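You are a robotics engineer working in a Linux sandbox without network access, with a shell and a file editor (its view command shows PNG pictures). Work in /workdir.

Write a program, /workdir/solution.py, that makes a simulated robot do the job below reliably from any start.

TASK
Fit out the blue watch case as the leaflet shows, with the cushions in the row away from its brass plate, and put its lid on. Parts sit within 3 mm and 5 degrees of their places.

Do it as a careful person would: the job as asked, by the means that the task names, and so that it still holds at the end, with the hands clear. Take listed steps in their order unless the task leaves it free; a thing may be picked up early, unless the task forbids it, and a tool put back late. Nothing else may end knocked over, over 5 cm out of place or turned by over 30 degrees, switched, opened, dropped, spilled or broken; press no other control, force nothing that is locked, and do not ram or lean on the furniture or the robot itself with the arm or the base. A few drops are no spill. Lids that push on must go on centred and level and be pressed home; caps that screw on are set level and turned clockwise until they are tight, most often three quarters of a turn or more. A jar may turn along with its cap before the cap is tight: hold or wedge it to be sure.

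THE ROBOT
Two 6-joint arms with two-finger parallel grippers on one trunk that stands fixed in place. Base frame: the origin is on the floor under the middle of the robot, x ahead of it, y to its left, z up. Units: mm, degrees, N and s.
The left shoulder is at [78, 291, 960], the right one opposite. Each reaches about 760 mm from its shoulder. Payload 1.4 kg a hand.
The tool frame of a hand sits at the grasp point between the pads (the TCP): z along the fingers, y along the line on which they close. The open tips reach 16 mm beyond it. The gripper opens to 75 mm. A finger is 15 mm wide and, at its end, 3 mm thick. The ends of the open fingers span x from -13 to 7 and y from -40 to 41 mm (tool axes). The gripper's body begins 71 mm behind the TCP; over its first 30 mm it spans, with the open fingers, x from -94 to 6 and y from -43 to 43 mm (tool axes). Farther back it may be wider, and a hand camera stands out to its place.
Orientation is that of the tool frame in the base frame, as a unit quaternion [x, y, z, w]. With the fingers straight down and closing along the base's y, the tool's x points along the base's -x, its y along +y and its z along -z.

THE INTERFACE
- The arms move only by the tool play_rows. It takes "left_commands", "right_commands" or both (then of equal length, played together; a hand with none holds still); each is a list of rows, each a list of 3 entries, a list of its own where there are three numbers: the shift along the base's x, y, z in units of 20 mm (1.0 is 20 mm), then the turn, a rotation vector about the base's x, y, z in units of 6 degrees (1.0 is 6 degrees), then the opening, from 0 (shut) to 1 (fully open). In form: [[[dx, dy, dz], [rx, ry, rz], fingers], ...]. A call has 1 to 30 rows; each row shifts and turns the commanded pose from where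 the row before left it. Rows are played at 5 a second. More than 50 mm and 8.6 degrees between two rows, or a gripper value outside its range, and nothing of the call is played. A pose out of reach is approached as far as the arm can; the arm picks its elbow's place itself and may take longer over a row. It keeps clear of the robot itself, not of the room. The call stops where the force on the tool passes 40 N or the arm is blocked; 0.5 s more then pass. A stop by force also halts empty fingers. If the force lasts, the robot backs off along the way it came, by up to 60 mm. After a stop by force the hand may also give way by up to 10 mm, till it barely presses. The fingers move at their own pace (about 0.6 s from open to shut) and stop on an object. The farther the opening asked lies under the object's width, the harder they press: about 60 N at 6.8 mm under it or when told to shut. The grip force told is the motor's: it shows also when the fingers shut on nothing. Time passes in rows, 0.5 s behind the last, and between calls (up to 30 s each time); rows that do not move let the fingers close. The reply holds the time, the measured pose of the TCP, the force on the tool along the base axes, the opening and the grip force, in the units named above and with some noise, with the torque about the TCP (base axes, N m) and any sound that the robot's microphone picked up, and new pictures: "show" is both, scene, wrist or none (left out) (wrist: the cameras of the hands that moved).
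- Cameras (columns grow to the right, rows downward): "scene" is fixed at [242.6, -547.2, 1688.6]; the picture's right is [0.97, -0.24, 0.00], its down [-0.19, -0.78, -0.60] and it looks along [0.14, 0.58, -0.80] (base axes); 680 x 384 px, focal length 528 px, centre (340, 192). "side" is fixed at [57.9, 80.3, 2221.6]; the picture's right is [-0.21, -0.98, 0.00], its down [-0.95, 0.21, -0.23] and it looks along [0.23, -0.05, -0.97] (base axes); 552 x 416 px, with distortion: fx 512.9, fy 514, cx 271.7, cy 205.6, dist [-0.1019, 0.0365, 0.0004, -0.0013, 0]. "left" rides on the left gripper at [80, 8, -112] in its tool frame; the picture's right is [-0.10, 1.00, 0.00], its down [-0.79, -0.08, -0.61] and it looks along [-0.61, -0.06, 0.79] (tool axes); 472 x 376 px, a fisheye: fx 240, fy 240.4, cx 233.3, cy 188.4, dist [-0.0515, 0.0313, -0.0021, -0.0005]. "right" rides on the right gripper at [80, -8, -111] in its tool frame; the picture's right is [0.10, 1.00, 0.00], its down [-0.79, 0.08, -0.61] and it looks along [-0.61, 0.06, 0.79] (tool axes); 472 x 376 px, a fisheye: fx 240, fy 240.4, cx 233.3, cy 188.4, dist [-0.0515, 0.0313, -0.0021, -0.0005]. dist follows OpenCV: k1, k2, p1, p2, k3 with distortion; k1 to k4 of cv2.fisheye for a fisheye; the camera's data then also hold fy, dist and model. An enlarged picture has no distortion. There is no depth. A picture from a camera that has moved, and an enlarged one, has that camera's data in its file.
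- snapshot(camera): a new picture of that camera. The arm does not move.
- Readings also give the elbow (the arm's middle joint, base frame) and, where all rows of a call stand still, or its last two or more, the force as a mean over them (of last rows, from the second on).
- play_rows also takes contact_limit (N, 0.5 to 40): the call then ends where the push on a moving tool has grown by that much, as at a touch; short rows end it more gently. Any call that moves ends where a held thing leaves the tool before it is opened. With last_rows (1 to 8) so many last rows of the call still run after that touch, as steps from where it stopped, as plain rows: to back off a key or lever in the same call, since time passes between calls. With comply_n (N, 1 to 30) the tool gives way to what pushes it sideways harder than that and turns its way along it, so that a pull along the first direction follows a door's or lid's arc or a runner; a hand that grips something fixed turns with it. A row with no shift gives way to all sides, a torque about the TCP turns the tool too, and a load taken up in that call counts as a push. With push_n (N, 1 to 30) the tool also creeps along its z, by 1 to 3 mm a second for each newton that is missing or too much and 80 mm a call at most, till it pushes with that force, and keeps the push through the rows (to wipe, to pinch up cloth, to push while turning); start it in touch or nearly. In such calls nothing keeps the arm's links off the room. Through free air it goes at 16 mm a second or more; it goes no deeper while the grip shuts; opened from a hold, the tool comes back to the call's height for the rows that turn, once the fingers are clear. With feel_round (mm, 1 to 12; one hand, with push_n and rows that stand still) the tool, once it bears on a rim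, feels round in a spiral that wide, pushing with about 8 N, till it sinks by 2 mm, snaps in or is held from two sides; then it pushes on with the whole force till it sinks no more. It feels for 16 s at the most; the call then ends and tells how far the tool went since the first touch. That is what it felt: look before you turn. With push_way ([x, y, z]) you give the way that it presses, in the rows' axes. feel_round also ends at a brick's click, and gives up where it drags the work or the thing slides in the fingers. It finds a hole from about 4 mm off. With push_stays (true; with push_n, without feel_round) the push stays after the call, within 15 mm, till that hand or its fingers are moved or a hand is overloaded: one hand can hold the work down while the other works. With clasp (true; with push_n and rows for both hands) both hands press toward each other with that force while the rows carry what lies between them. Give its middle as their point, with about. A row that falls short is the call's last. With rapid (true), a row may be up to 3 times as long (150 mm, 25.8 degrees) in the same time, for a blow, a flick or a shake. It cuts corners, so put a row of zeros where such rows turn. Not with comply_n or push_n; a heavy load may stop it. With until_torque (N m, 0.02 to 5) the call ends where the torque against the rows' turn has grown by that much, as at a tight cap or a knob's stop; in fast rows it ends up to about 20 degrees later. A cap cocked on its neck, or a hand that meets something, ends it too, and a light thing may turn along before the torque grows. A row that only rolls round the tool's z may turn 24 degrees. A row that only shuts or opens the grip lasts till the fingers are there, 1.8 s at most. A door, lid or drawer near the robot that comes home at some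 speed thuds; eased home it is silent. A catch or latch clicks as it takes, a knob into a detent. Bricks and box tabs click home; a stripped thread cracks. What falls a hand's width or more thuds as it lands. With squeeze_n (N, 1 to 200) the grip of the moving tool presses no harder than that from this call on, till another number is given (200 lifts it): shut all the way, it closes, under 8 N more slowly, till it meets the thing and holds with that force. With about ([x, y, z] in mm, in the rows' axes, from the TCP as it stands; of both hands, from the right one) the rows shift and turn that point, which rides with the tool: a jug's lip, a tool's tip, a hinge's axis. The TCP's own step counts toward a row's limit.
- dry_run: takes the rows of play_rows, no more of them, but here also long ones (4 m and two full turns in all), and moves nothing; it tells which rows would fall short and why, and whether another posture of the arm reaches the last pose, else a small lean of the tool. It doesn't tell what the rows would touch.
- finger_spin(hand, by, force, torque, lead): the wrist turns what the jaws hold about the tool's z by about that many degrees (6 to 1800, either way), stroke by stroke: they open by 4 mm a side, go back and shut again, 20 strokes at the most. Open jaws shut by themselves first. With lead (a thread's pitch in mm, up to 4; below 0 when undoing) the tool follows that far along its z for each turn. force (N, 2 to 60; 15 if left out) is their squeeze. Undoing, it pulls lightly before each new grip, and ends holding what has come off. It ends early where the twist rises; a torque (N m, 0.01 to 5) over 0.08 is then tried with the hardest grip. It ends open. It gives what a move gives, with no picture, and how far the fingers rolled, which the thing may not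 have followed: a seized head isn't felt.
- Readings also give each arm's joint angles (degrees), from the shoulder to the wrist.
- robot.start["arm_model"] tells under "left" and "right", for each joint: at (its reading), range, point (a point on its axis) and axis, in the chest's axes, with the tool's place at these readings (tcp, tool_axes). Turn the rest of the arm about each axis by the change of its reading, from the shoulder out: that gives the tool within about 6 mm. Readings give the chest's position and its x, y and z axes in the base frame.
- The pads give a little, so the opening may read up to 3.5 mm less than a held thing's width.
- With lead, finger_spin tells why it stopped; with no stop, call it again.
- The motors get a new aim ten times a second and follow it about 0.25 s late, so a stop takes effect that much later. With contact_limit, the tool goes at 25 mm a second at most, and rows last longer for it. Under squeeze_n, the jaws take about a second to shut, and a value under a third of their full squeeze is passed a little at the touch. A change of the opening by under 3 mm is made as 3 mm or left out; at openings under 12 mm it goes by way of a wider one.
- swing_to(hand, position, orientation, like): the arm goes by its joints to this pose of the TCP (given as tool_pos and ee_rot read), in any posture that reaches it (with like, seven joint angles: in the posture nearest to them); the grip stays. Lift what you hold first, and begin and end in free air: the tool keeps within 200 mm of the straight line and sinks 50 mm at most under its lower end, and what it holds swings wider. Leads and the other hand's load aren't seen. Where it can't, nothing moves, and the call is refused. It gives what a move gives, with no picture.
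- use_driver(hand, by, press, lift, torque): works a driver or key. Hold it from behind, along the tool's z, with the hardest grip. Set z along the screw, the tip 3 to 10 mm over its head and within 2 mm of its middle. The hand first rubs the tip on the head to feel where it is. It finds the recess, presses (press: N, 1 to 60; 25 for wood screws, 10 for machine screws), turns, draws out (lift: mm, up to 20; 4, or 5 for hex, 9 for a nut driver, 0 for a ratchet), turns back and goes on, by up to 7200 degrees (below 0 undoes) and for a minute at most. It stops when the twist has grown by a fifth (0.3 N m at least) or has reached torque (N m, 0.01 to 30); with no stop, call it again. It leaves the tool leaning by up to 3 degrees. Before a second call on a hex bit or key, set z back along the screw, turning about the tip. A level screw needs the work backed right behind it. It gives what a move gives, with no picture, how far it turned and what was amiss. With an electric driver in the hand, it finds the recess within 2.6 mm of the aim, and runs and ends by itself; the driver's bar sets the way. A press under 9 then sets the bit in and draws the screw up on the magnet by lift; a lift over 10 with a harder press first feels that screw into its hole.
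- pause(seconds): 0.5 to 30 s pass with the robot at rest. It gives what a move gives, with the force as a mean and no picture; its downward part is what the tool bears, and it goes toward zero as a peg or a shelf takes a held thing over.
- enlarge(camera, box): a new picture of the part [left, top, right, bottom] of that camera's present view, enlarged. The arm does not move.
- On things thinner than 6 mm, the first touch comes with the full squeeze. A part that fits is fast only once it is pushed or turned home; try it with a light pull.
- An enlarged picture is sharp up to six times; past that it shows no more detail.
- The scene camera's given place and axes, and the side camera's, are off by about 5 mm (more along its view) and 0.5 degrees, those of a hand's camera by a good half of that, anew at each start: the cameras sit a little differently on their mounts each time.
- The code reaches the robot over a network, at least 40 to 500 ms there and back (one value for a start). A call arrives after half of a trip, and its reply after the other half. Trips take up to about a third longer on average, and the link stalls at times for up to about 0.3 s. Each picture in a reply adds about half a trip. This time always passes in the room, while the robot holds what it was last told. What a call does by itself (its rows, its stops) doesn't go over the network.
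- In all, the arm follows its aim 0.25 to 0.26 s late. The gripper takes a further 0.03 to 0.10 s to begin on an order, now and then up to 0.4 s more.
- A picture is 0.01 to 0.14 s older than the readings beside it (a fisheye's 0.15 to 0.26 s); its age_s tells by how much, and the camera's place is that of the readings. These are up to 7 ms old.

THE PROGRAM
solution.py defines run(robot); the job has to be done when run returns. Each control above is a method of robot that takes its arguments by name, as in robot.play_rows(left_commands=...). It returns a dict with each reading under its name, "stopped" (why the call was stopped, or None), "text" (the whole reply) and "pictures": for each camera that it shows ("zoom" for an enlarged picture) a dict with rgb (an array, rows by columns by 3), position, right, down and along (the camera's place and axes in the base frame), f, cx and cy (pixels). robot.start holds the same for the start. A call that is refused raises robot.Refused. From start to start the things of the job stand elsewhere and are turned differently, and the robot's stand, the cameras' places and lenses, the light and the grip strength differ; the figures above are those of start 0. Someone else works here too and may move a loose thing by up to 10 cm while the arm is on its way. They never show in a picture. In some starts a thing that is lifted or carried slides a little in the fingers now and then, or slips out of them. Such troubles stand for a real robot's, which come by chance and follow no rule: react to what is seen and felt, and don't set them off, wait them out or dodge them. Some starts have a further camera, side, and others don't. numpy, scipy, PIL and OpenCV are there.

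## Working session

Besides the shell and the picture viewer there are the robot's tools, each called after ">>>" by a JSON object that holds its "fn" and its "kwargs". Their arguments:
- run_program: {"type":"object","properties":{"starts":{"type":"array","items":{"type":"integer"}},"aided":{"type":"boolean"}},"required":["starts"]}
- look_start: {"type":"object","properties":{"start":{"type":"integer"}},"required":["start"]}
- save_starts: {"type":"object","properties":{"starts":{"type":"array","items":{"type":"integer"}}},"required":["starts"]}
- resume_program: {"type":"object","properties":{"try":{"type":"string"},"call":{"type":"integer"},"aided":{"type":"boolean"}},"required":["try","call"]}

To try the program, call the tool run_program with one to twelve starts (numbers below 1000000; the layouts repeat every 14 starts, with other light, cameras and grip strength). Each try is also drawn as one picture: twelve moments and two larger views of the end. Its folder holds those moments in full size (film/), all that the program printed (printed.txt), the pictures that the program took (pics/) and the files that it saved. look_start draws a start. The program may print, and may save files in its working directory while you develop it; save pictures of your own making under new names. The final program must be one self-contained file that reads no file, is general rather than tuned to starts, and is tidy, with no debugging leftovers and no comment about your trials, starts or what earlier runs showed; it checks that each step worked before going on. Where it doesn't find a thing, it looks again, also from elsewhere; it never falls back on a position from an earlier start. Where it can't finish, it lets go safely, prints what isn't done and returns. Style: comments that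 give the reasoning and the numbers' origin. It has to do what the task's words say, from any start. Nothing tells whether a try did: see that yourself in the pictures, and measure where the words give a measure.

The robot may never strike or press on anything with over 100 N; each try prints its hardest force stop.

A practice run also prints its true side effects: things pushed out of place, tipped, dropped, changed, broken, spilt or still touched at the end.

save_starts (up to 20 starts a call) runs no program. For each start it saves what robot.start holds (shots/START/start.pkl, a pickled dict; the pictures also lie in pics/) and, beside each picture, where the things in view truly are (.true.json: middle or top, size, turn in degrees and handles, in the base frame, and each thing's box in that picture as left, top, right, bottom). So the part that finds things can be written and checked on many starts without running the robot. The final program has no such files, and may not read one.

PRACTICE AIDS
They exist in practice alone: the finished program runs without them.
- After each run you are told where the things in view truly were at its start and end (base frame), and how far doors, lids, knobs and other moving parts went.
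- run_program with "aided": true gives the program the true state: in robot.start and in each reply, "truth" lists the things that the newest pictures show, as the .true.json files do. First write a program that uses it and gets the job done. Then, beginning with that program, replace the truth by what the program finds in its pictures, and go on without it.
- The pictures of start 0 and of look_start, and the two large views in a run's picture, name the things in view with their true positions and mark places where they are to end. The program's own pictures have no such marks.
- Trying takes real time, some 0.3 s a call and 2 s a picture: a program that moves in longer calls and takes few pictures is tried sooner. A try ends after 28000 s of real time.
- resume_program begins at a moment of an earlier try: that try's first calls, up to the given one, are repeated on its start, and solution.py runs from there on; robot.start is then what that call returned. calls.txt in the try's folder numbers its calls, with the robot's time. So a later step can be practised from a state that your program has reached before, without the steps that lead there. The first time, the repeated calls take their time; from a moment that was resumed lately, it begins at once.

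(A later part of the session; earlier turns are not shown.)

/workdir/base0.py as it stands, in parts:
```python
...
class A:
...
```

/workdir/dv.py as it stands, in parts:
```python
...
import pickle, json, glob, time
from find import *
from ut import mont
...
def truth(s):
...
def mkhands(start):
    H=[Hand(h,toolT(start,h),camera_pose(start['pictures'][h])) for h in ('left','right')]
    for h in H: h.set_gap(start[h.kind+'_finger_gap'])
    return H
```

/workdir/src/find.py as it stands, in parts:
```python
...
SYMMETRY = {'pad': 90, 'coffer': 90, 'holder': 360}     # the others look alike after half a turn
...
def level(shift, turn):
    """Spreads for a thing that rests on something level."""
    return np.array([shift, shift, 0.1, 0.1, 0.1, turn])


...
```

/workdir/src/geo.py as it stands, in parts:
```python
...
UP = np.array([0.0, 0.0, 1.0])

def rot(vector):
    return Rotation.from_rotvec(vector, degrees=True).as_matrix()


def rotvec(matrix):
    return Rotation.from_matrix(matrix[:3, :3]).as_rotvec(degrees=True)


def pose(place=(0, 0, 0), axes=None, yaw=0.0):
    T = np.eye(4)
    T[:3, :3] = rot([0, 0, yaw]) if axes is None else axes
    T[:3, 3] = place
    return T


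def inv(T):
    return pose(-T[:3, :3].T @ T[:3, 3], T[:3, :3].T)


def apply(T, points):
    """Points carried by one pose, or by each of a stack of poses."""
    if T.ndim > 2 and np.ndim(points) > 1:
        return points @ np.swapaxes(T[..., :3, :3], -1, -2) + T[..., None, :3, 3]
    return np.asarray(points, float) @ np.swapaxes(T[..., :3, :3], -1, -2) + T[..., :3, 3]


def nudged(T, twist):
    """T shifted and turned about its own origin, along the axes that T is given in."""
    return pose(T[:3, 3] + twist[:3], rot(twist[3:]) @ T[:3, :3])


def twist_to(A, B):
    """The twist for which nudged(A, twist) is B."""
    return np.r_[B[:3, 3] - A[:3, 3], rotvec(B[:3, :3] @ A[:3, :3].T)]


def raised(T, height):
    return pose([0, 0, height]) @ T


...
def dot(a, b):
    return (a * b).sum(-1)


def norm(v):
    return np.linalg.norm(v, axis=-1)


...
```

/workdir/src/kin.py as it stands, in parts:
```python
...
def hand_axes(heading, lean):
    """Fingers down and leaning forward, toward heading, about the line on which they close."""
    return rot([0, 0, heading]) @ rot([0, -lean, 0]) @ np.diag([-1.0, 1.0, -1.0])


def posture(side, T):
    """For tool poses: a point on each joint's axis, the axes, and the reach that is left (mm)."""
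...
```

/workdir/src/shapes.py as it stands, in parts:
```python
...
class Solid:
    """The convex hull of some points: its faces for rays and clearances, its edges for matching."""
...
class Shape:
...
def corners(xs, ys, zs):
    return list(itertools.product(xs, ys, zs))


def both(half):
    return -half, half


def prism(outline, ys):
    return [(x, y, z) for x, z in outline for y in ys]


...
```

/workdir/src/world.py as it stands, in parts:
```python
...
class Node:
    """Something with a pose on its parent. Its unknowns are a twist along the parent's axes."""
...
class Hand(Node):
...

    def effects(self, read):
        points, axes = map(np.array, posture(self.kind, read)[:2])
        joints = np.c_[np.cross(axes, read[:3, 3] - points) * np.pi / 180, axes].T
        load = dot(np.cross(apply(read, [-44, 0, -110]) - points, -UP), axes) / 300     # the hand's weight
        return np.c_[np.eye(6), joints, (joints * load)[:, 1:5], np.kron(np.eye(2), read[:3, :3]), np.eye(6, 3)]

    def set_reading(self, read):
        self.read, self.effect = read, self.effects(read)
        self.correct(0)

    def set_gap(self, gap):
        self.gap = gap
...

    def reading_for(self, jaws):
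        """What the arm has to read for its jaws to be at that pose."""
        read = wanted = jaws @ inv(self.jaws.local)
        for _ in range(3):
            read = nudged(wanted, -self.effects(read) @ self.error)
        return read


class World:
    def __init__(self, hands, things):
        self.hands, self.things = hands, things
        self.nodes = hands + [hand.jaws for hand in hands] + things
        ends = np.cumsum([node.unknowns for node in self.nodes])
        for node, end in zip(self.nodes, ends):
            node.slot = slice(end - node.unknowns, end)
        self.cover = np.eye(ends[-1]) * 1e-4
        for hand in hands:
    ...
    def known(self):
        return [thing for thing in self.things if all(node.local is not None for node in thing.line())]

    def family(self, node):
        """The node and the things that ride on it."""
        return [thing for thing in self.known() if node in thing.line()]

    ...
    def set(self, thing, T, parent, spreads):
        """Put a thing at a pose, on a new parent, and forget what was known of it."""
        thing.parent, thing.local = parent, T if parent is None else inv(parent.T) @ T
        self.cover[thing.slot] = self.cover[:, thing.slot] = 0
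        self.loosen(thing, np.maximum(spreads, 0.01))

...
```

```bash
cd /workdir && python3 - <<'E'
s=open('src/geo.py').read()
a=s.index("def rot(vector)"); b=s.index("def raised")
s=s[:a]+'''def rot(vector):
    matrices = Rotation.from_rotvec(np.reshape(vector, (-1, 3)), degrees=True).as_matrix()
    return matrices.reshape(np.shape(vector) + (3,))


def rotvec(matrix):
    return Rotation.from_matrix(matrix[:3, :3]).as_rotvec(degrees=True)


def pose(place=(0, 0, 0), axes=None, yaw=0.0):
    """One pose, or a stack of them for a stack of places."""
    T = np.tile(np.eye(4), np.shape(place)[:-1] + (1, 1))
    T[..., :3, :3] = rot(np.multiply.outer(yaw, UP)) if axes is None else axes
    T[..., :3, 3] = place
    return T


def inv(T):
    return np.linalg.inv(T)


def apply(T, points):
    """Points carried by one pose, or by each of a stack of poses."""
    if T.ndim > 2 and np.ndim(points) > 1:
        return points @ np.swapaxes(T[..., :3, :3], -1, -2) + T[..., None, :3, 3]
    return np.asarray(points, float) @ np.swapaxes(T[..., :3, :3], -1, -2) + T[..., :3, 3]


def nudged(T, twist):
    """T shifted and turned about its own origin, along the axes that T is given in."""
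    return pose(T[..., :3, 3] + twist[..., :3], rot(twist[..., 3:]) @ T[..., :3, :3])


def twist_to(A, B):
    """The twist for which nudged(A, twist) is B."""
    return np.r_[B[:3, 3] - A[:3, 3], rotvec(B[:3, :3] @ A[:3, :3].T)]


'''+s[b:]
open('src/geo.py','w').write(s)
s=open('src/world.py').read()
a=s.index("    def effects(self"); b=s.index("    def set_reading")
s=s[:a]+'''    def effects(self, read):
        """For readings: the twist of the tool that each unknown causes."""
        points, axes = (np.stack(np.broadcast_arrays(*each), -2) for each in posture(self.kind, read)[:2])
        joints = np.concatenate([np.cross(axes, read[..., None, :3, 3] - points) * np.pi / 180, axes], -1)
        load = dot(np.cross(apply(read, np.array([[-44, 0, -110]])) - points, -UP), axes) / 300     # the hand's weight
        mount = np.swapaxes(np.kron(np.eye(2), read[..., :3, :3]), -1, -2)
        shifts = np.broadcast_to(np.eye(6), mount.shape)
        parts = [shifts, joints, (joints * load[..., None])[..., 1:5, :], mount, shifts[..., :3, :]]
        return np.swapaxes(np.concatenate(parts, -2), -1, -2)

'''+s[b:]
a=s.index("    def reading_for"); b=s.index("class World")
s=s[:a]+'''    def reading_for(self, jaws, rounds=3):
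        """What the arm has to read for its jaws to be at those poses."""
        read = wanted = jaws @ inv(self.jaws.local)
        for _ in range(rounds):
            read = nudged(wanted, -self.effects(read) @ self.error)
        return read

    def spare(self, jaws):
        """The reach that is left at those poses of the jaws. Only near cases are worked out exactly."""
        spare = posture(self.kind, jaws)[2]
        near = (spare > -20) & (spare < 60)
        if near.any():
            spare[near] = posture(self.kind, self.reading_for(jaws[near], 1))[2]
        return spare


'''+s[b:]
open('src/world.py','w').write(s)
E
cat > src/plan.py <<'E'
from find import *
# ------------------------------------------------------------------------------------------------
# Planning: which hand takes a thing how, and where it puts it
# ------------------------------------------------------------------------------------------------

# The leaflet's steps, in the case's axes: the brass plate is on the side of -y.
CELLS = (-90, -30, 30, 90)
SEATS = ([('long divider', pose([0, 0, FLOOR]))]
         + [('short divider', pose([x, 0, FLOOR], yaw=90)) for x in (-PITCH, 0, PITCH)]
         + [('cushion', pose([x, 30, FLOOR])) for x in CELLS]
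         + [('roll', pose([CELLS[0] + x, -30, FLOOR])) for x in (-18.6, 18.6, 0)]
         + [('pad', pose([CELLS[1], -30, FLOOR])), ('coffer', pose([CELLS[3], -30, FLOOR])),
            ('lid', pose([0, 0, SHELL]))])

ALONG_X, ALONG_Y = (0, 180), (90, 270)      # headings; the jaws close across them
# Where the fingertips go on each kind: x, y, z, the headings, the width between the pads, a cost.
HOLDS = {
    'long divider': [(x, 0, 15.5, ALONG_X, 4, abs(x) / 60) for x in (-90, -70, -25, 0, 25, 70, 90)],
    'short divider': [(x, 0, 15.5, ALONG_X, 4, abs(x) / 60) for x in (-40, -25, 25, 40)],
    'cushion': [(0, 0, 26, ALONG_Y, 44, 0), (0, 0, 26, ALONG_X, 54.5, 0.5)],
    'roll': [(0, 0, 25, ALONG_Y, 17.5, 0), (0, 0, 25, ALONG_X, 55, 0.5)],
    'pad': [(0, 0, 26, ALONG_X + ALONG_Y, 55, 0)],
    'coffer': [(0, 0, 17, ALONG_X + ALONG_Y, 55, 0)],
    'lid': [(x, 0, 42, ALONG_X, 16, abs(x) / 10) for x in (-10, 0, 10)],
    'case': [(x, y, 20, ALONG_X, 8.5, abs(x) / 90) for x in CELLS for y in both(62.2)]
            + [(x, y, 20, ALONG_Y, 8.5, 1) for x in both(122.2) for y in both(30)],
}
LEANS = (-10, 0, 10, 20, 28, 35, 42, 48, 54)
TIP = 16.0          # from the TCP to the fingertips
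PLAY = 8.0          # the jaws open this much wider than a thing, on each side
HOVER = 45.0        # a hand looks from this far above where it grips or lets go

# The leaflet leans back behind the case; this is the room that it may take, in the case's first axes.
LEAFLET = Shape(Solid(prism([(95, 0), (300, 0), (300, 250), (220, 250)], both(170)) @ rot([0, 0, -90]), 'paper'))


class Grips:
    """All ways to hold a kind: the jaws' poses in its axes, their widths and costs."""

    def __init__(self, kind):
        rows = [(pose([x, y, z], hand_axes(heading, lean)) @ pose([0, 0, -TIP]), width,
                 cost + ((lean - 12) / 22) ** 2)       # a little lean shows both the thing and its place best
                for x, y, z, headings, width, cost in HOLDS[kind] for heading in headings for lean in LEANS]
        self.local, self.width, self.cost = map(np.array, zip(*rows))


GRIPS = {kind: Grips(kind) for kind in HOLDS}


def opening(width):
    return min(width + 2 * PLAY, 75.0)


def hand_points(gap):
    """Points on the hand in the tool's axes. Those on its body and camera lie 6 mm outside them."""
    stations = np.vstack([np.linspace(*FINGER[:2], 9), np.linspace(*FINGER[1:], 7)[1:]])
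    fingers = [(x, side * (gap / 2 + y), z) for z, x0, x1, y0, y1 in stations
               for x in (x0, x1) for y in (y0, y1) for side in both(1)]
    body = corners((-100, -60, -20, 16), (-62, -31, 0, 31, 62), (-58, -105))
    camera = corners((62, 80, 98), (-26, -9, 9, 26), (-94, -112, -130))
    return np.array(fingers + body + camera)


def outline(shape):
    """Points every 10 mm round a shape's footprint, a little above its foot."""
    low, high = shape.low, shape.high
    xs, ys = (np.linspace(low[k], high[k], int((high[k] - low[k]) / 10) + 2) for k in (0, 1))
    return np.array(corners(xs, ys[[0, -1]], (8, 20)) + corners(xs[[0, -1]], ys, (8, 20)))


def clearance(points, obstacles, enough=12.0):
    """The least distance of each set of points from the obstacles, as far as it is under enough."""
    flat = points.reshape(-1, 3)
    least = np.full(len(flat), enough)
    for shape, T in obstacles:
        local = apply(inv(T), flat)
        near = np.flatnonzero(((local > shape.low - enough) & (local < shape.high + enough)).all(1))
        for solid in shape.solids if len(near) else ():
            distance = (local[near] @ solid.planes[:, :3].T + solid.planes[:, 3]).max(1)
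            least[near] = np.minimum(least[near], distance)
    return least.reshape(points.shape[:-1]).min(-1)


def reach_cost(hand, jaws, rise=HOVER):
    """Nothing with 35 mm to spare. A nearly stretched arm swings, and has no room for corrections."""
    spare = np.minimum(hand.spare(jaws), hand.spare(raised(jaws, rise)))
    return np.where(spare > 3, (np.maximum(35 - spare, 0) / 12) ** 2, np.inf)


def alike(kind):
    """The turns after which a kind looks the same."""
    return [pose(yaw=yaw) for yaw in range(0, 360, SYMMETRY.get(kind, 180))]


class Move:
    """One carry: a hand holds a thing by a grip, and takes it to a goal (in the case's axes for a seat)."""

    def __init__(self, cost, hand, thing, grip, goal, seat=None):
        grips = GRIPS[thing.kind]
        self.cost, self.hand, self.thing, self.goal, self.seat = cost, hand, thing, goal, seat
        self.local, self.width = grips.local[grip], grips.width[grip]


class Planner:
    def __init__(self, world, case):
        self.world, self.case = world, case
        self.leaflet = (LEAFLET, case.T)
        # The table is known to be there wherever things stood at first, and between them.
        feet = np.vstack([apply(thing.T, outline(thing.shape))[:, :2] for thing in world.known()])
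        self.table, self.bounds = ConvexHull(feet).equations, (feet.min(0), feet.max(0))

    def obstacles(self, without=()):
        return [(thing.shape, thing.T) for thing in self.world.known() if thing not in without] + [self.leaflet]

    def on_table(self, points, over=0.0):
        return (points[..., :2] @ self.table[:, :2].T + self.table[:, 2]).max((-1, -2)) < over

    @staticmethod
    def room(jaws, gaps, obstacles):
        """The hand's clearance from the table and the obstacles, at each pose and opening."""
        least = np.zeros(len(jaws))
        for gap in set(gaps):
            points = apply(jaws[gaps == gap], hand_points(gap))
            least[gaps == gap] = np.minimum(clearance(points, obstacles), points[..., 2].min(1) - TABLE_Z)
        return least

    def table_cost(self, hand, kind, T, obstacles, usable=True):
        """For each grip, the cost of taking or leaving a thing that rests at T."""
        grips = GRIPS[kind]
        jaws = T[..., None, :, :] @ grips.local
        cost = np.where(usable, reach_cost(hand, jaws), np.inf)
        open_to = np.broadcast_to([opening(width) for width in grips.width], cost.shape)
        maybe = np.isfinite(cost)
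        room = self.room(jaws[maybe], open_to[maybe], obstacles)
        cost[maybe] += np.where(room > 2, np.maximum(6 - room, 0), np.inf)
        return cost

    def drop(self, thing, goal, local, width):
        """How far above a seat the hand must let go, for its fingers to stay off the walls and the other parts."""
        heights = np.arange(0.0, 30)
        jaws = (self.case.T @ pose(np.outer(heights, UP)) @ goal)[:, None] @ local
        gaps = np.broadcast_to(width + (12 if 'divider' in thing.kind else 3), jaws.shape[:2])
        room = self.room(jaws.reshape(-1, 4, 4), gaps.ravel(), self.obstacles([thing])).reshape(gaps.shape)
        return np.where(room[-1] > 0.5, ((room <= 0.5) * (heights + 1)[:, None]).max(0), np.inf)

    @staticmethod
    def seating_grips(kind):
        """Small parts go in held across the case's x: a cushion has play that way, and is centred by the jaws."""
        grips = GRIPS[kind]
        return abs(grips.local[:, 0, 1]) > 0.5 if kind in ('cushion', 'roll') else np.full(len(grips.cost), True)

    def seat_cost(self, hand, thing, goal):
        grips = GRIPS[thing.kind]
        cost = np.where(self.seating_grips(thing.kind), reach_cost(hand, self.case.T @ goal @ grips.local, 60), np.inf)
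        maybe = np.isfinite(cost)
        if maybe.any():
            drop = self.drop(thing, goal, grips.local[maybe], grips.width[maybe])
            cost[maybe] += np.where(drop < 22, drop / 8, np.inf)
        return cost + grips.cost

    def to_seat(self, things, seat):
        """The best first move that brings one of these things to a seat, directly or by way of a free spot."""
        kind, place = SEATS[seat]
        grips, hands, moves = GRIPS[kind], self.world.hands, []
        goals = [place @ turn for turn in alike(kind)]
        seating = {(hand, thing): np.array([self.seat_cost(hand, thing, goal) for goal in goals])
                   for hand in hands for thing in things[:1]}
        seating = {hand: cost for (hand, _), cost in seating.items()}
        taking = {(hand, thing): self.table_cost(hand, kind, thing.T, self.obstacles())
                  for hand in hands for thing in things}
        for (hand, thing), cost in taking.items():
            total = seating[hand] + cost
            goal, grip = np.unravel_index(total.argmin(), total.shape)
            moves.append(Move(total.min(), hand, thing, grip, goals[goal], seat))
        best = min(moves, key=lambda move: move.cost)
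        least = min(cost.min() for cost in seating.values())
        if 'divider' not in kind and best.cost > least + 3:     # a divider can't stand on its own
            thing = min(things, key=lambda thing: min((taking[hand, thing] + grips.cost).min() for hand in hands))
            spots = self.free_spots(thing)
            obstacles = self.obstacles([thing])
            onward = np.min([(self.table_cost(hand, kind, spots, obstacles, seating[hand].min(0) < least + 3)
                              + seating[hand].min(0)).min(1) for hand in hands], 0)
            spots, onward = spots[np.argsort(onward)[:60]], np.sort(onward)[:60]
            for hand in hands:
                first = taking[hand, thing] + grips.cost
                if np.isfinite(first).any() and len(spots):
                    total = (self.table_cost(hand, kind, spots, obstacles, first < first.min() + 4) + first) / 2
                    total += (onward + norm(spots[:, :3, 3] - thing.T[:3, 3]) / 400)[:, None] + 2
                    spot, grip = np.unravel_index(total.argmin(), total.shape)
                    moves.append(Move(total.min(), hand, thing, grip, spots[spot]))
        return min(moves, key=lambda move: move.cost)

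    def free_spots(self, thing):
        rng = self.world.rng
        places = np.c_[rng.uniform(*self.bounds, (4000, 2)), np.full(4000, TABLE_Z)]
        spots = pose(places, yaw=rng.uniform(0, 360, 4000))
        points = apply(spots, outline(thing.shape))
        spots, points = spots[self.on_table(points)], points[self.on_table(points)]
        return spots[clearance(points, self.obstacles([thing]), 20) >= 15][:400]

    def case_cost(self, poses, seats):
        """How awkward the remaining seats are to reach, for each pose of the case."""
        total = np.zeros(len(poses))
        for seat in seats:
            kind, place = SEATS[seat]
            grips, costs = GRIPS[kind], []
            loose = [thing for thing in self.world.known() if thing.kind == kind and thing.parent is not self.case]
            for hand in self.world.hands:
                cost = np.where(self.seating_grips(kind), grips.cost, np.inf)
                if 'divider' in kind:       # these go in as they were taken from the holder
                    cost += self.table_cost(hand, kind, loose[0].T, self.obstacles())
                usable = np.flatnonzero(cost < 6)
                for turn in alike(kind) if 'divider' in kind else alike(kind)[:1]:
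                    jaws = (poses @ place @ turn)[:, None] @ grips.local[usable]
                    costs.append((reach_cost(hand, jaws, 60) + cost[usable]).min(1, initial=np.inf))
            total += np.minimum(np.min(costs, 0), 60 if seat == seats[0] else 15)
        return total

    def shift_case(self, seats):
        """The best slide of the case for the remaining seats; its cost is what it gains, with a minus sign."""
        case, rng = self.case, self.world.rng
        others, rim = self.obstacles(self.world.family(case)), outline(case.shape)
        twists = rng.normal(size=(3000, 6)) * [1, 1, 0, 0, 0, 0.3] * rng.choice([15, 40, 90], (3000, 1))
        keep_off = min(clearance(apply(case.T, rim), others), 8)
        for share in (1, 0.75, 0.5, 0.25):
            points = apply(nudged(case.T, share * twists), rim)
            twists = twists[self.on_table(points, 10) & (clearance(points, others) >= (8 if share == 1 else keep_off - 1))]
        twists = np.vstack([np.zeros(6), twists[:200]])
        poses = nudged(case.T, twists)
        cost = self.case_cost(poses, seats) + (norm(twists[:, :3]) + 3 * abs(twists[:, 5])) / 40
        moves = []
        for index in np.argsort(cost)[:10]:
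            for hand in self.world.hands:
                total = (self.table_cost(hand, 'case', case.T, self.obstacles())
                         + self.table_cost(hand, 'case', poses[index], others) + GRIPS['case'].cost)
                moves.append(Move(cost[index] - cost[0] + total.min() / 3, hand, case, total.argmin(), poses[index]))
        return min(moves, key=lambda move: move.cost)
E
sed -i 's/^from find import \*/from plan import */' dv.py
cat > t14.py <<'E'
from dv import *
def lean(m): return round(np.degrees(np.arccos(-m.local[2,2])))
for s in eval(sys.argv[1]):
    st=pickle.load(open(f'shots/{s}/start.pkl','rb')); H=mkhands(st); tr=truth(s); W=World(H,[Node(k) for k,_ in tr]); t0=time.time()
    for n,(k,T) in zip(W.things,tr): W.set(n,T,None,level(1,1))
    case=[n for n in W.things if n.kind=='case'][0]; P=Planner(W,case); seat=0; out=[]; shifts=0
    for it in range(40):
        if seat==len(SEATS): break
        things=[n for n in W.things if n.kind==SEATS[seat][0] and n.parent is not case]
        m=P.to_seat(things,seat)
        if (it==0 or P.case_cost(case.T[None],[seat])[0]>4) and shifts<4:
            c=P.shift_case(list(range(seat,len(SEATS))))
            if c.cost<-2:
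                out.append(f'CASE {c.hand.kind[0]}{lean(c)} {twist_to(case.T,c.goal)[[0,1,5]].round()} {c.cost:.0f}'); W.set(case,c.goal,None,level(1,1)); shifts+=1; continue
        if not np.isfinite(m.cost): out.append('FAIL '+SEATS[seat][0]); seat+=1; continue
        if m.seat is None: W.set(m.thing,m.goal,None,level(1,1)); out.append(f'({m.hand.kind[0]}{lean(m)}:{m.cost:.0f})')
        else:
            d=P.drop(m.thing,m.goal,m.local[None],np.array([m.width]))[0]
            W.set(m.thing,case.T@m.goal,case,level(1,1)); out.append(f'{m.thing.kind[:2]}-{m.hand.kind[0]}{lean(m)}:{m.cost:.0f}/{d:.0f}'); seat+=1
    print(s,round(time.time()-t0),' '.join(out),flush=True)
E
python3 t14.py "range(0,7)" & python3 t14.py "range(7,14)" > v/o2.txt; wait; cat v/o2.txt
```

```text
0 30 CASE l10 [-32.  14.  -0.] -2 lo-l10:0/0 sh-l10:0/0 sh-l10:0/0 sh-l20:1/0 cu-l10:0/0 cu-l35:1/0 (r20:3) cu-l20:0/0 (r48:5) cu-l20:0/0 (r10:3) ro-l10:1/7 (r10:3) ro-l10:1/5 (r10:5) ro-l10:2/16 pa-l20:1/7 co-l10:2/15 li-l10:0/0
1 36 CASE l10 [-57.  10.   3.] -13 lo-l10:0/0 sh-l10:0/0 sh-l10:0/0 sh-l20:1/0 (r10:3) cu-l10:0/0 (r10:2) cu-l10:0/0 (r20:2) cu-l20:0/0 FAIL cushion ro-l35:2/10 (r10:3) ro-l10:1/5 (r48:6) ro-l10:2/16 (r28:4) pa-l10:1/6 co-l10:2/15 li-l10:0/0
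2 37 CASE l10 [-7. 42.  1.] -2 lo-l20:0/0 sh-l20:1/0 sh-l20:1/0 sh-l28:1/0 cu-l35:1/0 (r10:3) cu-l20:0/0 (r42:4) cu-l28:1/0 FAIL cushion ro-l42:3/10 (r20:3) ro-l10:1/5 (r35:6) ro-l10:2/16 pa-l10:1/6 co-r35:3/18 li-l28:1/0
3 33 CASE l10 [-52.   4.   5.] -21 lo-l10:0/0 sh-l10:1/0 sh-l20:1/0 sh-l20:1/0 cu-l28:1/0 (r10:2) cu-l20:0/0 (r42:8) cu-l20:0/0 FAIL cushion ro-l35:3/10 (r20:3) ro-l10:1/5 (r28:5) ro-l10:2/16 pa-l10:1/6 co-l10:2/15 li-l10:0/0
4 29 lo-l10:0/0 sh-l20:1/0 sh-l20:1/0 sh-l20:1/0 cu-l20:0/0 cu-l42:2/0 (r28:3) cu-l20:0/0 FAIL cushion ro-l10:1/7 ro-l35:2/7 (r35:5) ro-l10:2/16 pa-l10:1/6 co-l20:2/16 li-l10:0/0
5 17 CASE l28 [-10.  70.   7.] -19 lo-l35:3/0 sh-l28:1/0 sh-l28:1/0 sh-l35:2/0 cu-l35:1/0 (r28:3) cu-l28:1/0 (r35:6) cu-l35:1/0 (r54:8) cu-l35:2/0 (r20:4) ro-l20:1/8 (r20:3) ro-l10:1/5 (r35:5) ro-l10:2/16 pa-l0:1/5 co-r48:5/19 CASE l10 [-9. -8.  8.] -2 li-l35:1/0
6 8 CASE l10 [-21.  19.  -5.] -2 lo-l10:0/0 sh-l20:1/0 sh-l20:1/0 sh-l20:1/0 (r20:2) cu-l20:0/0 (r28:3) cu-l20:0/0 (r35:4) cu-l20:0/0 cu-r42:3/2 ro-l10:1/7 ro-l28:1/7 (r10:4) ro-l10:2/16 pa-l42:3/10 co-l28:3/17 li-l20:0/0
7 17 CASE l28 [-42. -27.  17.] -14 lo-l35:1/0 sh-r28:1/0 sh-r28:1/0 sh-r28:1/0 cu-r42:2/2 cu-r42:2/0 cu-r54:4/2 (r35:4) cu-r35:1/0 ro-l28:2/9 ro-r28:1/7 ro-r28:3/18 pa-r28:2/8 co-r20:2/16 li-l42:2/0
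8 18 CASE l28 [-52.  16.  -8.] -15 lo-l42:2/0 sh-l28:1/0 sh-l20:1/0 sh-l28:1/0 (r10:3) cu-l28:1/0 (r20:3) cu-l28:1/0 cu-r48:3/1 cu-r35:2/0 ro-l20:1/8 (r10:3) ro-l20:1/6 FAIL roll (r10:3) pa-l20:1/7 co-r28:3/17 li-l48:3/0
9 32 CASE l20 [-58.   3.  -6.] -11 lo-r35:1/0 sh-l20:1/0 sh-l28:1/0 sh-r28:1/0 (r28:4) cu-l20:0/0 cu-r48:3/1 cu-r35:1/0 cu-r35:1/0 (r10:3) ro-l10:1/7 (r20:4) ro-l10:1/5 (r48:6) ro-l10:2/16 pa-l0:1/5 co-r10:2/15 li-l42:3/0
10 34 CASE l20 [-37.   7.   3.] -12 lo-l20:0/0 sh-l20:1/0 sh-l20:1/0 sh-l28:1/0 (r10:2) cu-l20:0/0 (r28:3) cu-l20:0/0 (r28:3) cu-l28:1/0 cu-r42:2/2 ro-l10:1/7 ro-l20:1/6 (r10:4) ro-l10:2/16 pa-l10:1/6 co-r28:3/17 li-l28:1/0
11 33 CASE r28 [-52.  16.  -8.] -73 lo-r35:3/0 CASE r20 [-28. -18.  -6.] -8 CASE r28 [-10.  -9.   1.] -4 sh-l35:3/0 sh-l42:2/0 sh-l28:1/0 (r10:7) cu-l54:4/4 (r10:5) cu-l48:3/1 (r28:4) cu-l42:2/0 (r42:4) cu-r28:1/0 ro-l42:3/10 ro-l42:3/8 ro-l42:4/19 pa-l35:2/9 co-r0:2/14 FAIL lid
12 28 CASE r28 [-57.  10.   3.] -81 lo-l35:1/0 sh-l28:1/0 sh-l28:1/0 sh-r28:1/0 (r10:3) cu-l35:1/0 (r28:4) cu-l35:1/0 cu-r48:4/1 (r42:5) cu-r35:2/0 ro-l20:1/8 (r10:3) ro-l10:1/5 (r10:4) ro-l10:2/16 pa-l28:2/8 co-r28:3/17 li-l42:2/0
13 17 CASE l20 [-20.   4.  19.] -72 lo-l35:1/0 sh-l20:1/0 sh-l28:1/0 sh-r35:2/0 (r10:3) cu-l20:0/0 (r10:4) cu-l28:1/0 (r28:5) cu-l42:2/0 cu-r42:2/2 ro-l10:1/7 ro-l10:1/5 ro-l35:4/19 pa-r42:3/10 co-r28:3/17 li-l35:2/0
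```

```bash
cd /workdir; ls; ls src; wc -l src/*.py; cat src/geo.py src/shapes.py
```

```text
ba.py
ba4.pkl
ba4b.pkl
base0.py
col.pkl
dv.py
kin_old.py
pics
runs
shapes_param.py
shots
solution.py
src
start0
t0.py
t1.py
t10.py
t11.py
t12.py
t13.py
t14.py
t2.py
t3.py
t4.py
t5.py
t6.py
t7.py
t8.py
t9.py
ut.py
v
views4.pkl
vis_old.py
find.py
geo.py
kin.py
plan.py
shapes.py
vis.py
world.py
  133 src/find.py
   76 src/geo.py
   35 src/kin.py
  237 src/plan.py
  148 src/shapes.py
  190 src/vis.py
  211 src/world.py
 1030 total
import itertools

import cv2
import numpy as np
from scipy.linalg import block_diag
from scipy.ndimage import gaussian_filter1d, maximum_filter
from scipy.spatial import ConvexHull
from scipy.spatial.transform import Rotation

# ------------------------------------------------------------------------------------------------
# Poses: 4 x 4 matrices, in mm and degrees. A twist is a shift followed by a rotation vector.
# ------------------------------------------------------------------------------------------------

UP = np.array([0.0, 0.0, 1.0])


def rot(vector):
    matrices = Rotation.from_rotvec(np.reshape(vector, (-1, 3)), degrees=True).as_matrix()
    return matrices.reshape(np.shape(vector) + (3,))


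def rotvec(matrix):
    return Rotation.from_matrix(matrix[:3, :3]).as_rotvec(degrees=True)


def pose(place=(0, 0, 0), axes=None, yaw=0.0):
    """One pose, or a stack of them for a stack of places."""
    T = np.tile(np.eye(4), np.shape(place)[:-1] + (1, 1))
    T[..., :3, :3] = rot(np.multiply.outer(yaw, UP)) if axes is None else axes
    T[..., :3, 3] = place
    return T


def inv(T):
    return np.linalg.inv(T)


def apply(T, points):
    """Points carried by one pose, or by each of a stack of poses."""
    if T.ndim > 2 and np.ndim(points) > 1:
        return points @ np.swapaxes(T[..., :3, :3], -1, -2) + T[..., None, :3, 3]
    return np.asarray(points, float) @ np.swapaxes(T[..., :3, :3], -1, -2) + T[..., :3, 3]


def nudged(T, twist):
    """T shifted and turned about its own origin, along the axes that T is given in."""
    return pose(T[..., :3, 3] + twist[..., :3], rot(twist[..., 3:]) @ T[..., :3, :3])


def twist_to(A, B):
    """The twist for which nudged(A, twist) is B."""
    return np.r_[B[:3, 3] - A[:3, 3], rotvec(B[:3, :3] @ A[:3, :3].T)]


def raised(T, height):
    return pose([0, 0, height]) @ T


def yaw_of(T):
    return np.degrees(np.arctan2(T[1, 0], T[0, 0]))


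def wrap(angle, period=360.0):
    return (angle + period / 2) % period - period / 2


def dot(a, b):
    return (a * b).sum(-1)


def norm(v):
    return np.linalg.norm(v, axis=-1)


def unit(v):
    return v / (norm(v)[..., None] + 1e-12)
from geo import *
# ------------------------------------------------------------------------------------------------
# Shapes: a few convex solids each, with the origin under the thing's middle. All sizes were
# measured in enlarged pictures of the hand cameras.
# ------------------------------------------------------------------------------------------------

TABLE_Z = 740.0
MAT = 0.8                       # things stand this deep in the cutting mat
FLOOR, SHELL, RIM = 6.0, 29.0, 36.0     # heights in the case: floor, blue shell, tan liner
PITCH = 60.0                    # of the slots in the liner
HOLDER_SLOTS = (48.0, 16.0, -16.0, -48.0)   # the long divider stands in the first
HOLDER_FOOT = 8.0

# Colours of faces that look up, in the light in which the mat has the first of them.
COLOURS = {'mat': (86, 90, 90), 'wood': (195, 148, 85), 'paper': (195, 188, 175), 'tan': (152, 128, 90),
           'blue': (50, 62, 79), 'brown': (120, 88, 58), 'steel': (150, 143, 131), 'red': (120, 48, 47),
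           'grey': (80, 80, 78), 'green': (52, 91, 61), 'cream': (200, 186, 158), 'black': (70, 68, 66),
           'brass': (165, 132, 60), 'strap': (140, 92, 58)}
PAINTS = list(COLOURS)


class Solid:
    """The convex hull of some points: its faces for rays and clearances, its edges for matching."""

    def __init__(self, points, paint, matched=True):
        self.points = np.asarray(points, float)
        self.paint = PAINTS.index(paint)
        hull = ConvexHull(self.points)
        self.planes = hull.equations[np.unique(hull.equations.round(4), axis=0, return_index=True)[1]]
        self.low, self.high = self.points.min(0), self.points.max(0)
        self.centre = (self.low + self.high) / 2
        self.radius = norm(self.points - self.centre).max()
        self.edges = []
        for a, (ends, neighbours) in enumerate(zip(hull.simplices, hull.neighbors)):
            for k, b in enumerate(neighbours):
                na, nb = hull.equations[a, :3], hull.equations[b, :3]
                if matched and a < b and na @ nb < 0.9999:
                    self.edges.append(np.r_[self.points[np.delete(ends, k)].ravel(), na, nb])


class Shape:
    def __init__(self, *solids):
        self.solids = solids
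        self.points = np.vstack([s.points for s in solids])
        self.low, self.high = self.points.min(0), self.points.max(0)
        self.edges = np.array([e for s in solids for e in s.edges]).reshape(-1, 4, 3)


def corners(xs, ys, zs):
    return list(itertools.product(xs, ys, zs))


def both(half):
    return -half, half


def prism(outline, ys):
    return [(x, y, z) for x, z in outline for y in ys]


def rounded(hx, hy, radius, zs):
    return [(sx * (hx - radius + radius * np.cos(a)), sy * (hy - radius + radius * np.sin(a)), z)
            for a in np.linspace(0, np.pi / 2, 4) for sx in both(1) for sy in both(1) for z in zs]


def stud(x, y, radius, zs):
    return Solid([(x + radius * np.cos(a), y + radius * np.sin(a), z)
                  for a in np.arange(12) * np.pi / 6 for z in zs], 'brass')


def pieces(half, cuts, width):
    """What is left of the stretch from -half to half between cuts of that width."""
    ends = [-half] + [cut + side * width / 2 for cut in sorted(cuts) for side in both(1)] + [half]
    return zip(ends[::2], ends[1::2])


def case_shape():
    """236 x 116 inside. The liner is 3.5 thick, with slots of 5 whose mouths flare by 1."""
    solids = [Solid(corners(both(121.5), both(61.5), (1, FLOOR)), 'tan'),
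              Solid(corners(both(22), (-67.5, -66.5), (8, 24)), 'brass', matched=False)]
    shell = np.array(rounded(126.5, 66.5, 3, (0, SHELL)))
    for axis, inner, half, slots in ((1, 58, 121.5, (-PITCH, 0, PITCH)), (0, 118, 61.5, (0,))):
        for side in both(1):
            outside = shell[shell[:, axis] * side > 0]
            inside = outside.copy()
            inside[:, axis] = side * (inner + 3.5)
            solids.append(Solid(np.vstack([outside, inside]), 'blue'))
            faces = (side * inner, side * (inner + 3.5))
            for (a, b), (c, d) in zip(pieces(half, slots, 5), pieces(half, slots, 7)):
                piece = np.array(corners((a, b), faces, (FLOOR, RIM - 1)) + corners((c, d), faces, (RIM,)))
                solids.append(Solid(piece[:, [1 - axis, axis, 2]], 'tan'))
    return Shape(*solids)


def divider_shape(half, notches, whole, notched):
    return Shape(Solid(corners(both(half), both(2), whole), 'brown'),
                 *[Solid(corners(xs, both(2), notched), 'brown') for xs in pieces(half, notches, 5)])


def cushion_shape(radius=8.6):
    points = []
    for a in np.linspace(0, np.pi / 2, 5):
        inset, rise = radius * (1 - np.cos(a)), radius * (1 - np.sin(a))
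        points += rounded(21.9 - inset, 27 - inset, radius - inset, (rise, 42.5 - rise))
    return Shape(Solid(np.unique(np.round(points, 6), axis=0), 'cream'))


def roll_shape(radius=8.7):
    crown = [(radius * np.cos(a), 41.2 - radius + radius * np.sin(a)) for a in np.linspace(0, np.pi, 13)]
    return Shape(Solid(prism(crown + [(-radius, 0), (radius, 0)], both(27.5)), 'red'))


def lid_shape():
    """The strap is 16 wide and 4 thick, and arches 27 above the lid."""
    arch = [(61, 32.5), (44, 32.5), (29, 50.3), (0, 55.5)]
    links = [[(side * x, z - down) for x, z in ends for down in (0, 4)]
             for side in both(1) for ends in zip(arch, arch[1:])]
    return Shape(Solid(rounded(126.4, 66.5, 3, (0, 28.5)), 'blue'),
                 *[Solid(prism(link, both(8.1)), 'strap') for link in links])


def holder_shape():
    return Shape(Solid(corners(both(50), both(60), (0, 4.7)), 'steel'),
                 *[Solid(corners((x - 6, x + 6), ys, (4.7, 17.7)), 'steel')
                   for x in both(42) for ys in pieces(60, HOLDER_SLOTS, 6)])


# A finger at its tip, knee and root, in the tool's axes: z, from x, to x, inner y, outer y.
FINGER = ((16, -5, 6.2, 0, 2.8), (-12, -29, 7.1, 0.5, 7.2), (-58, -90, 9.9, 1.9, 23.2))


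def finger_shape(side):
    tip, knee, root = [corners((x0, x1), (side * y0, side * y1), (z,)) for z, x0, x1, y0, y1 in FINGER]
    return Shape(Solid(tip + knee, 'black'), Solid(knee + root, 'black'))


SHAPES = {
    'case': case_shape(), 'lid': lid_shape(), 'holder': holder_shape(),
    'long divider': divider_shape(120.7, (-PITCH, 0, PITCH), (0, 13.6), (13.6, 27.7)),
    'short divider': divider_shape(60.8, (0,), (14.2, 27.7), (0, 14.2)),
    'cushion': cushion_shape(), 'roll': roll_shape(),
    'pad': Shape(Solid(corners(both(27.4), both(27.4), (0, 39.7)), 'grey'),
                 *[stud(x, y, 3.3, (39, 39.9)) for x in both(11.8) for y in both(11.8)]),
    'coffer': Shape(Solid(corners(both(27.45), both(27.45), (0, 29.6)), 'green'), stud(0, 0, 6.4, (29.6, 42))),
    'finger -': finger_shape(-1), 'finger +': finger_shape(1),
    'palm': Shape(Solid(corners((-94, 11), both(62), (-101, -56)), 'black', matched=False),
                  Solid(corners((-80, -8), both(36), (-260, -101)), 'black', matched=False)),
}
```

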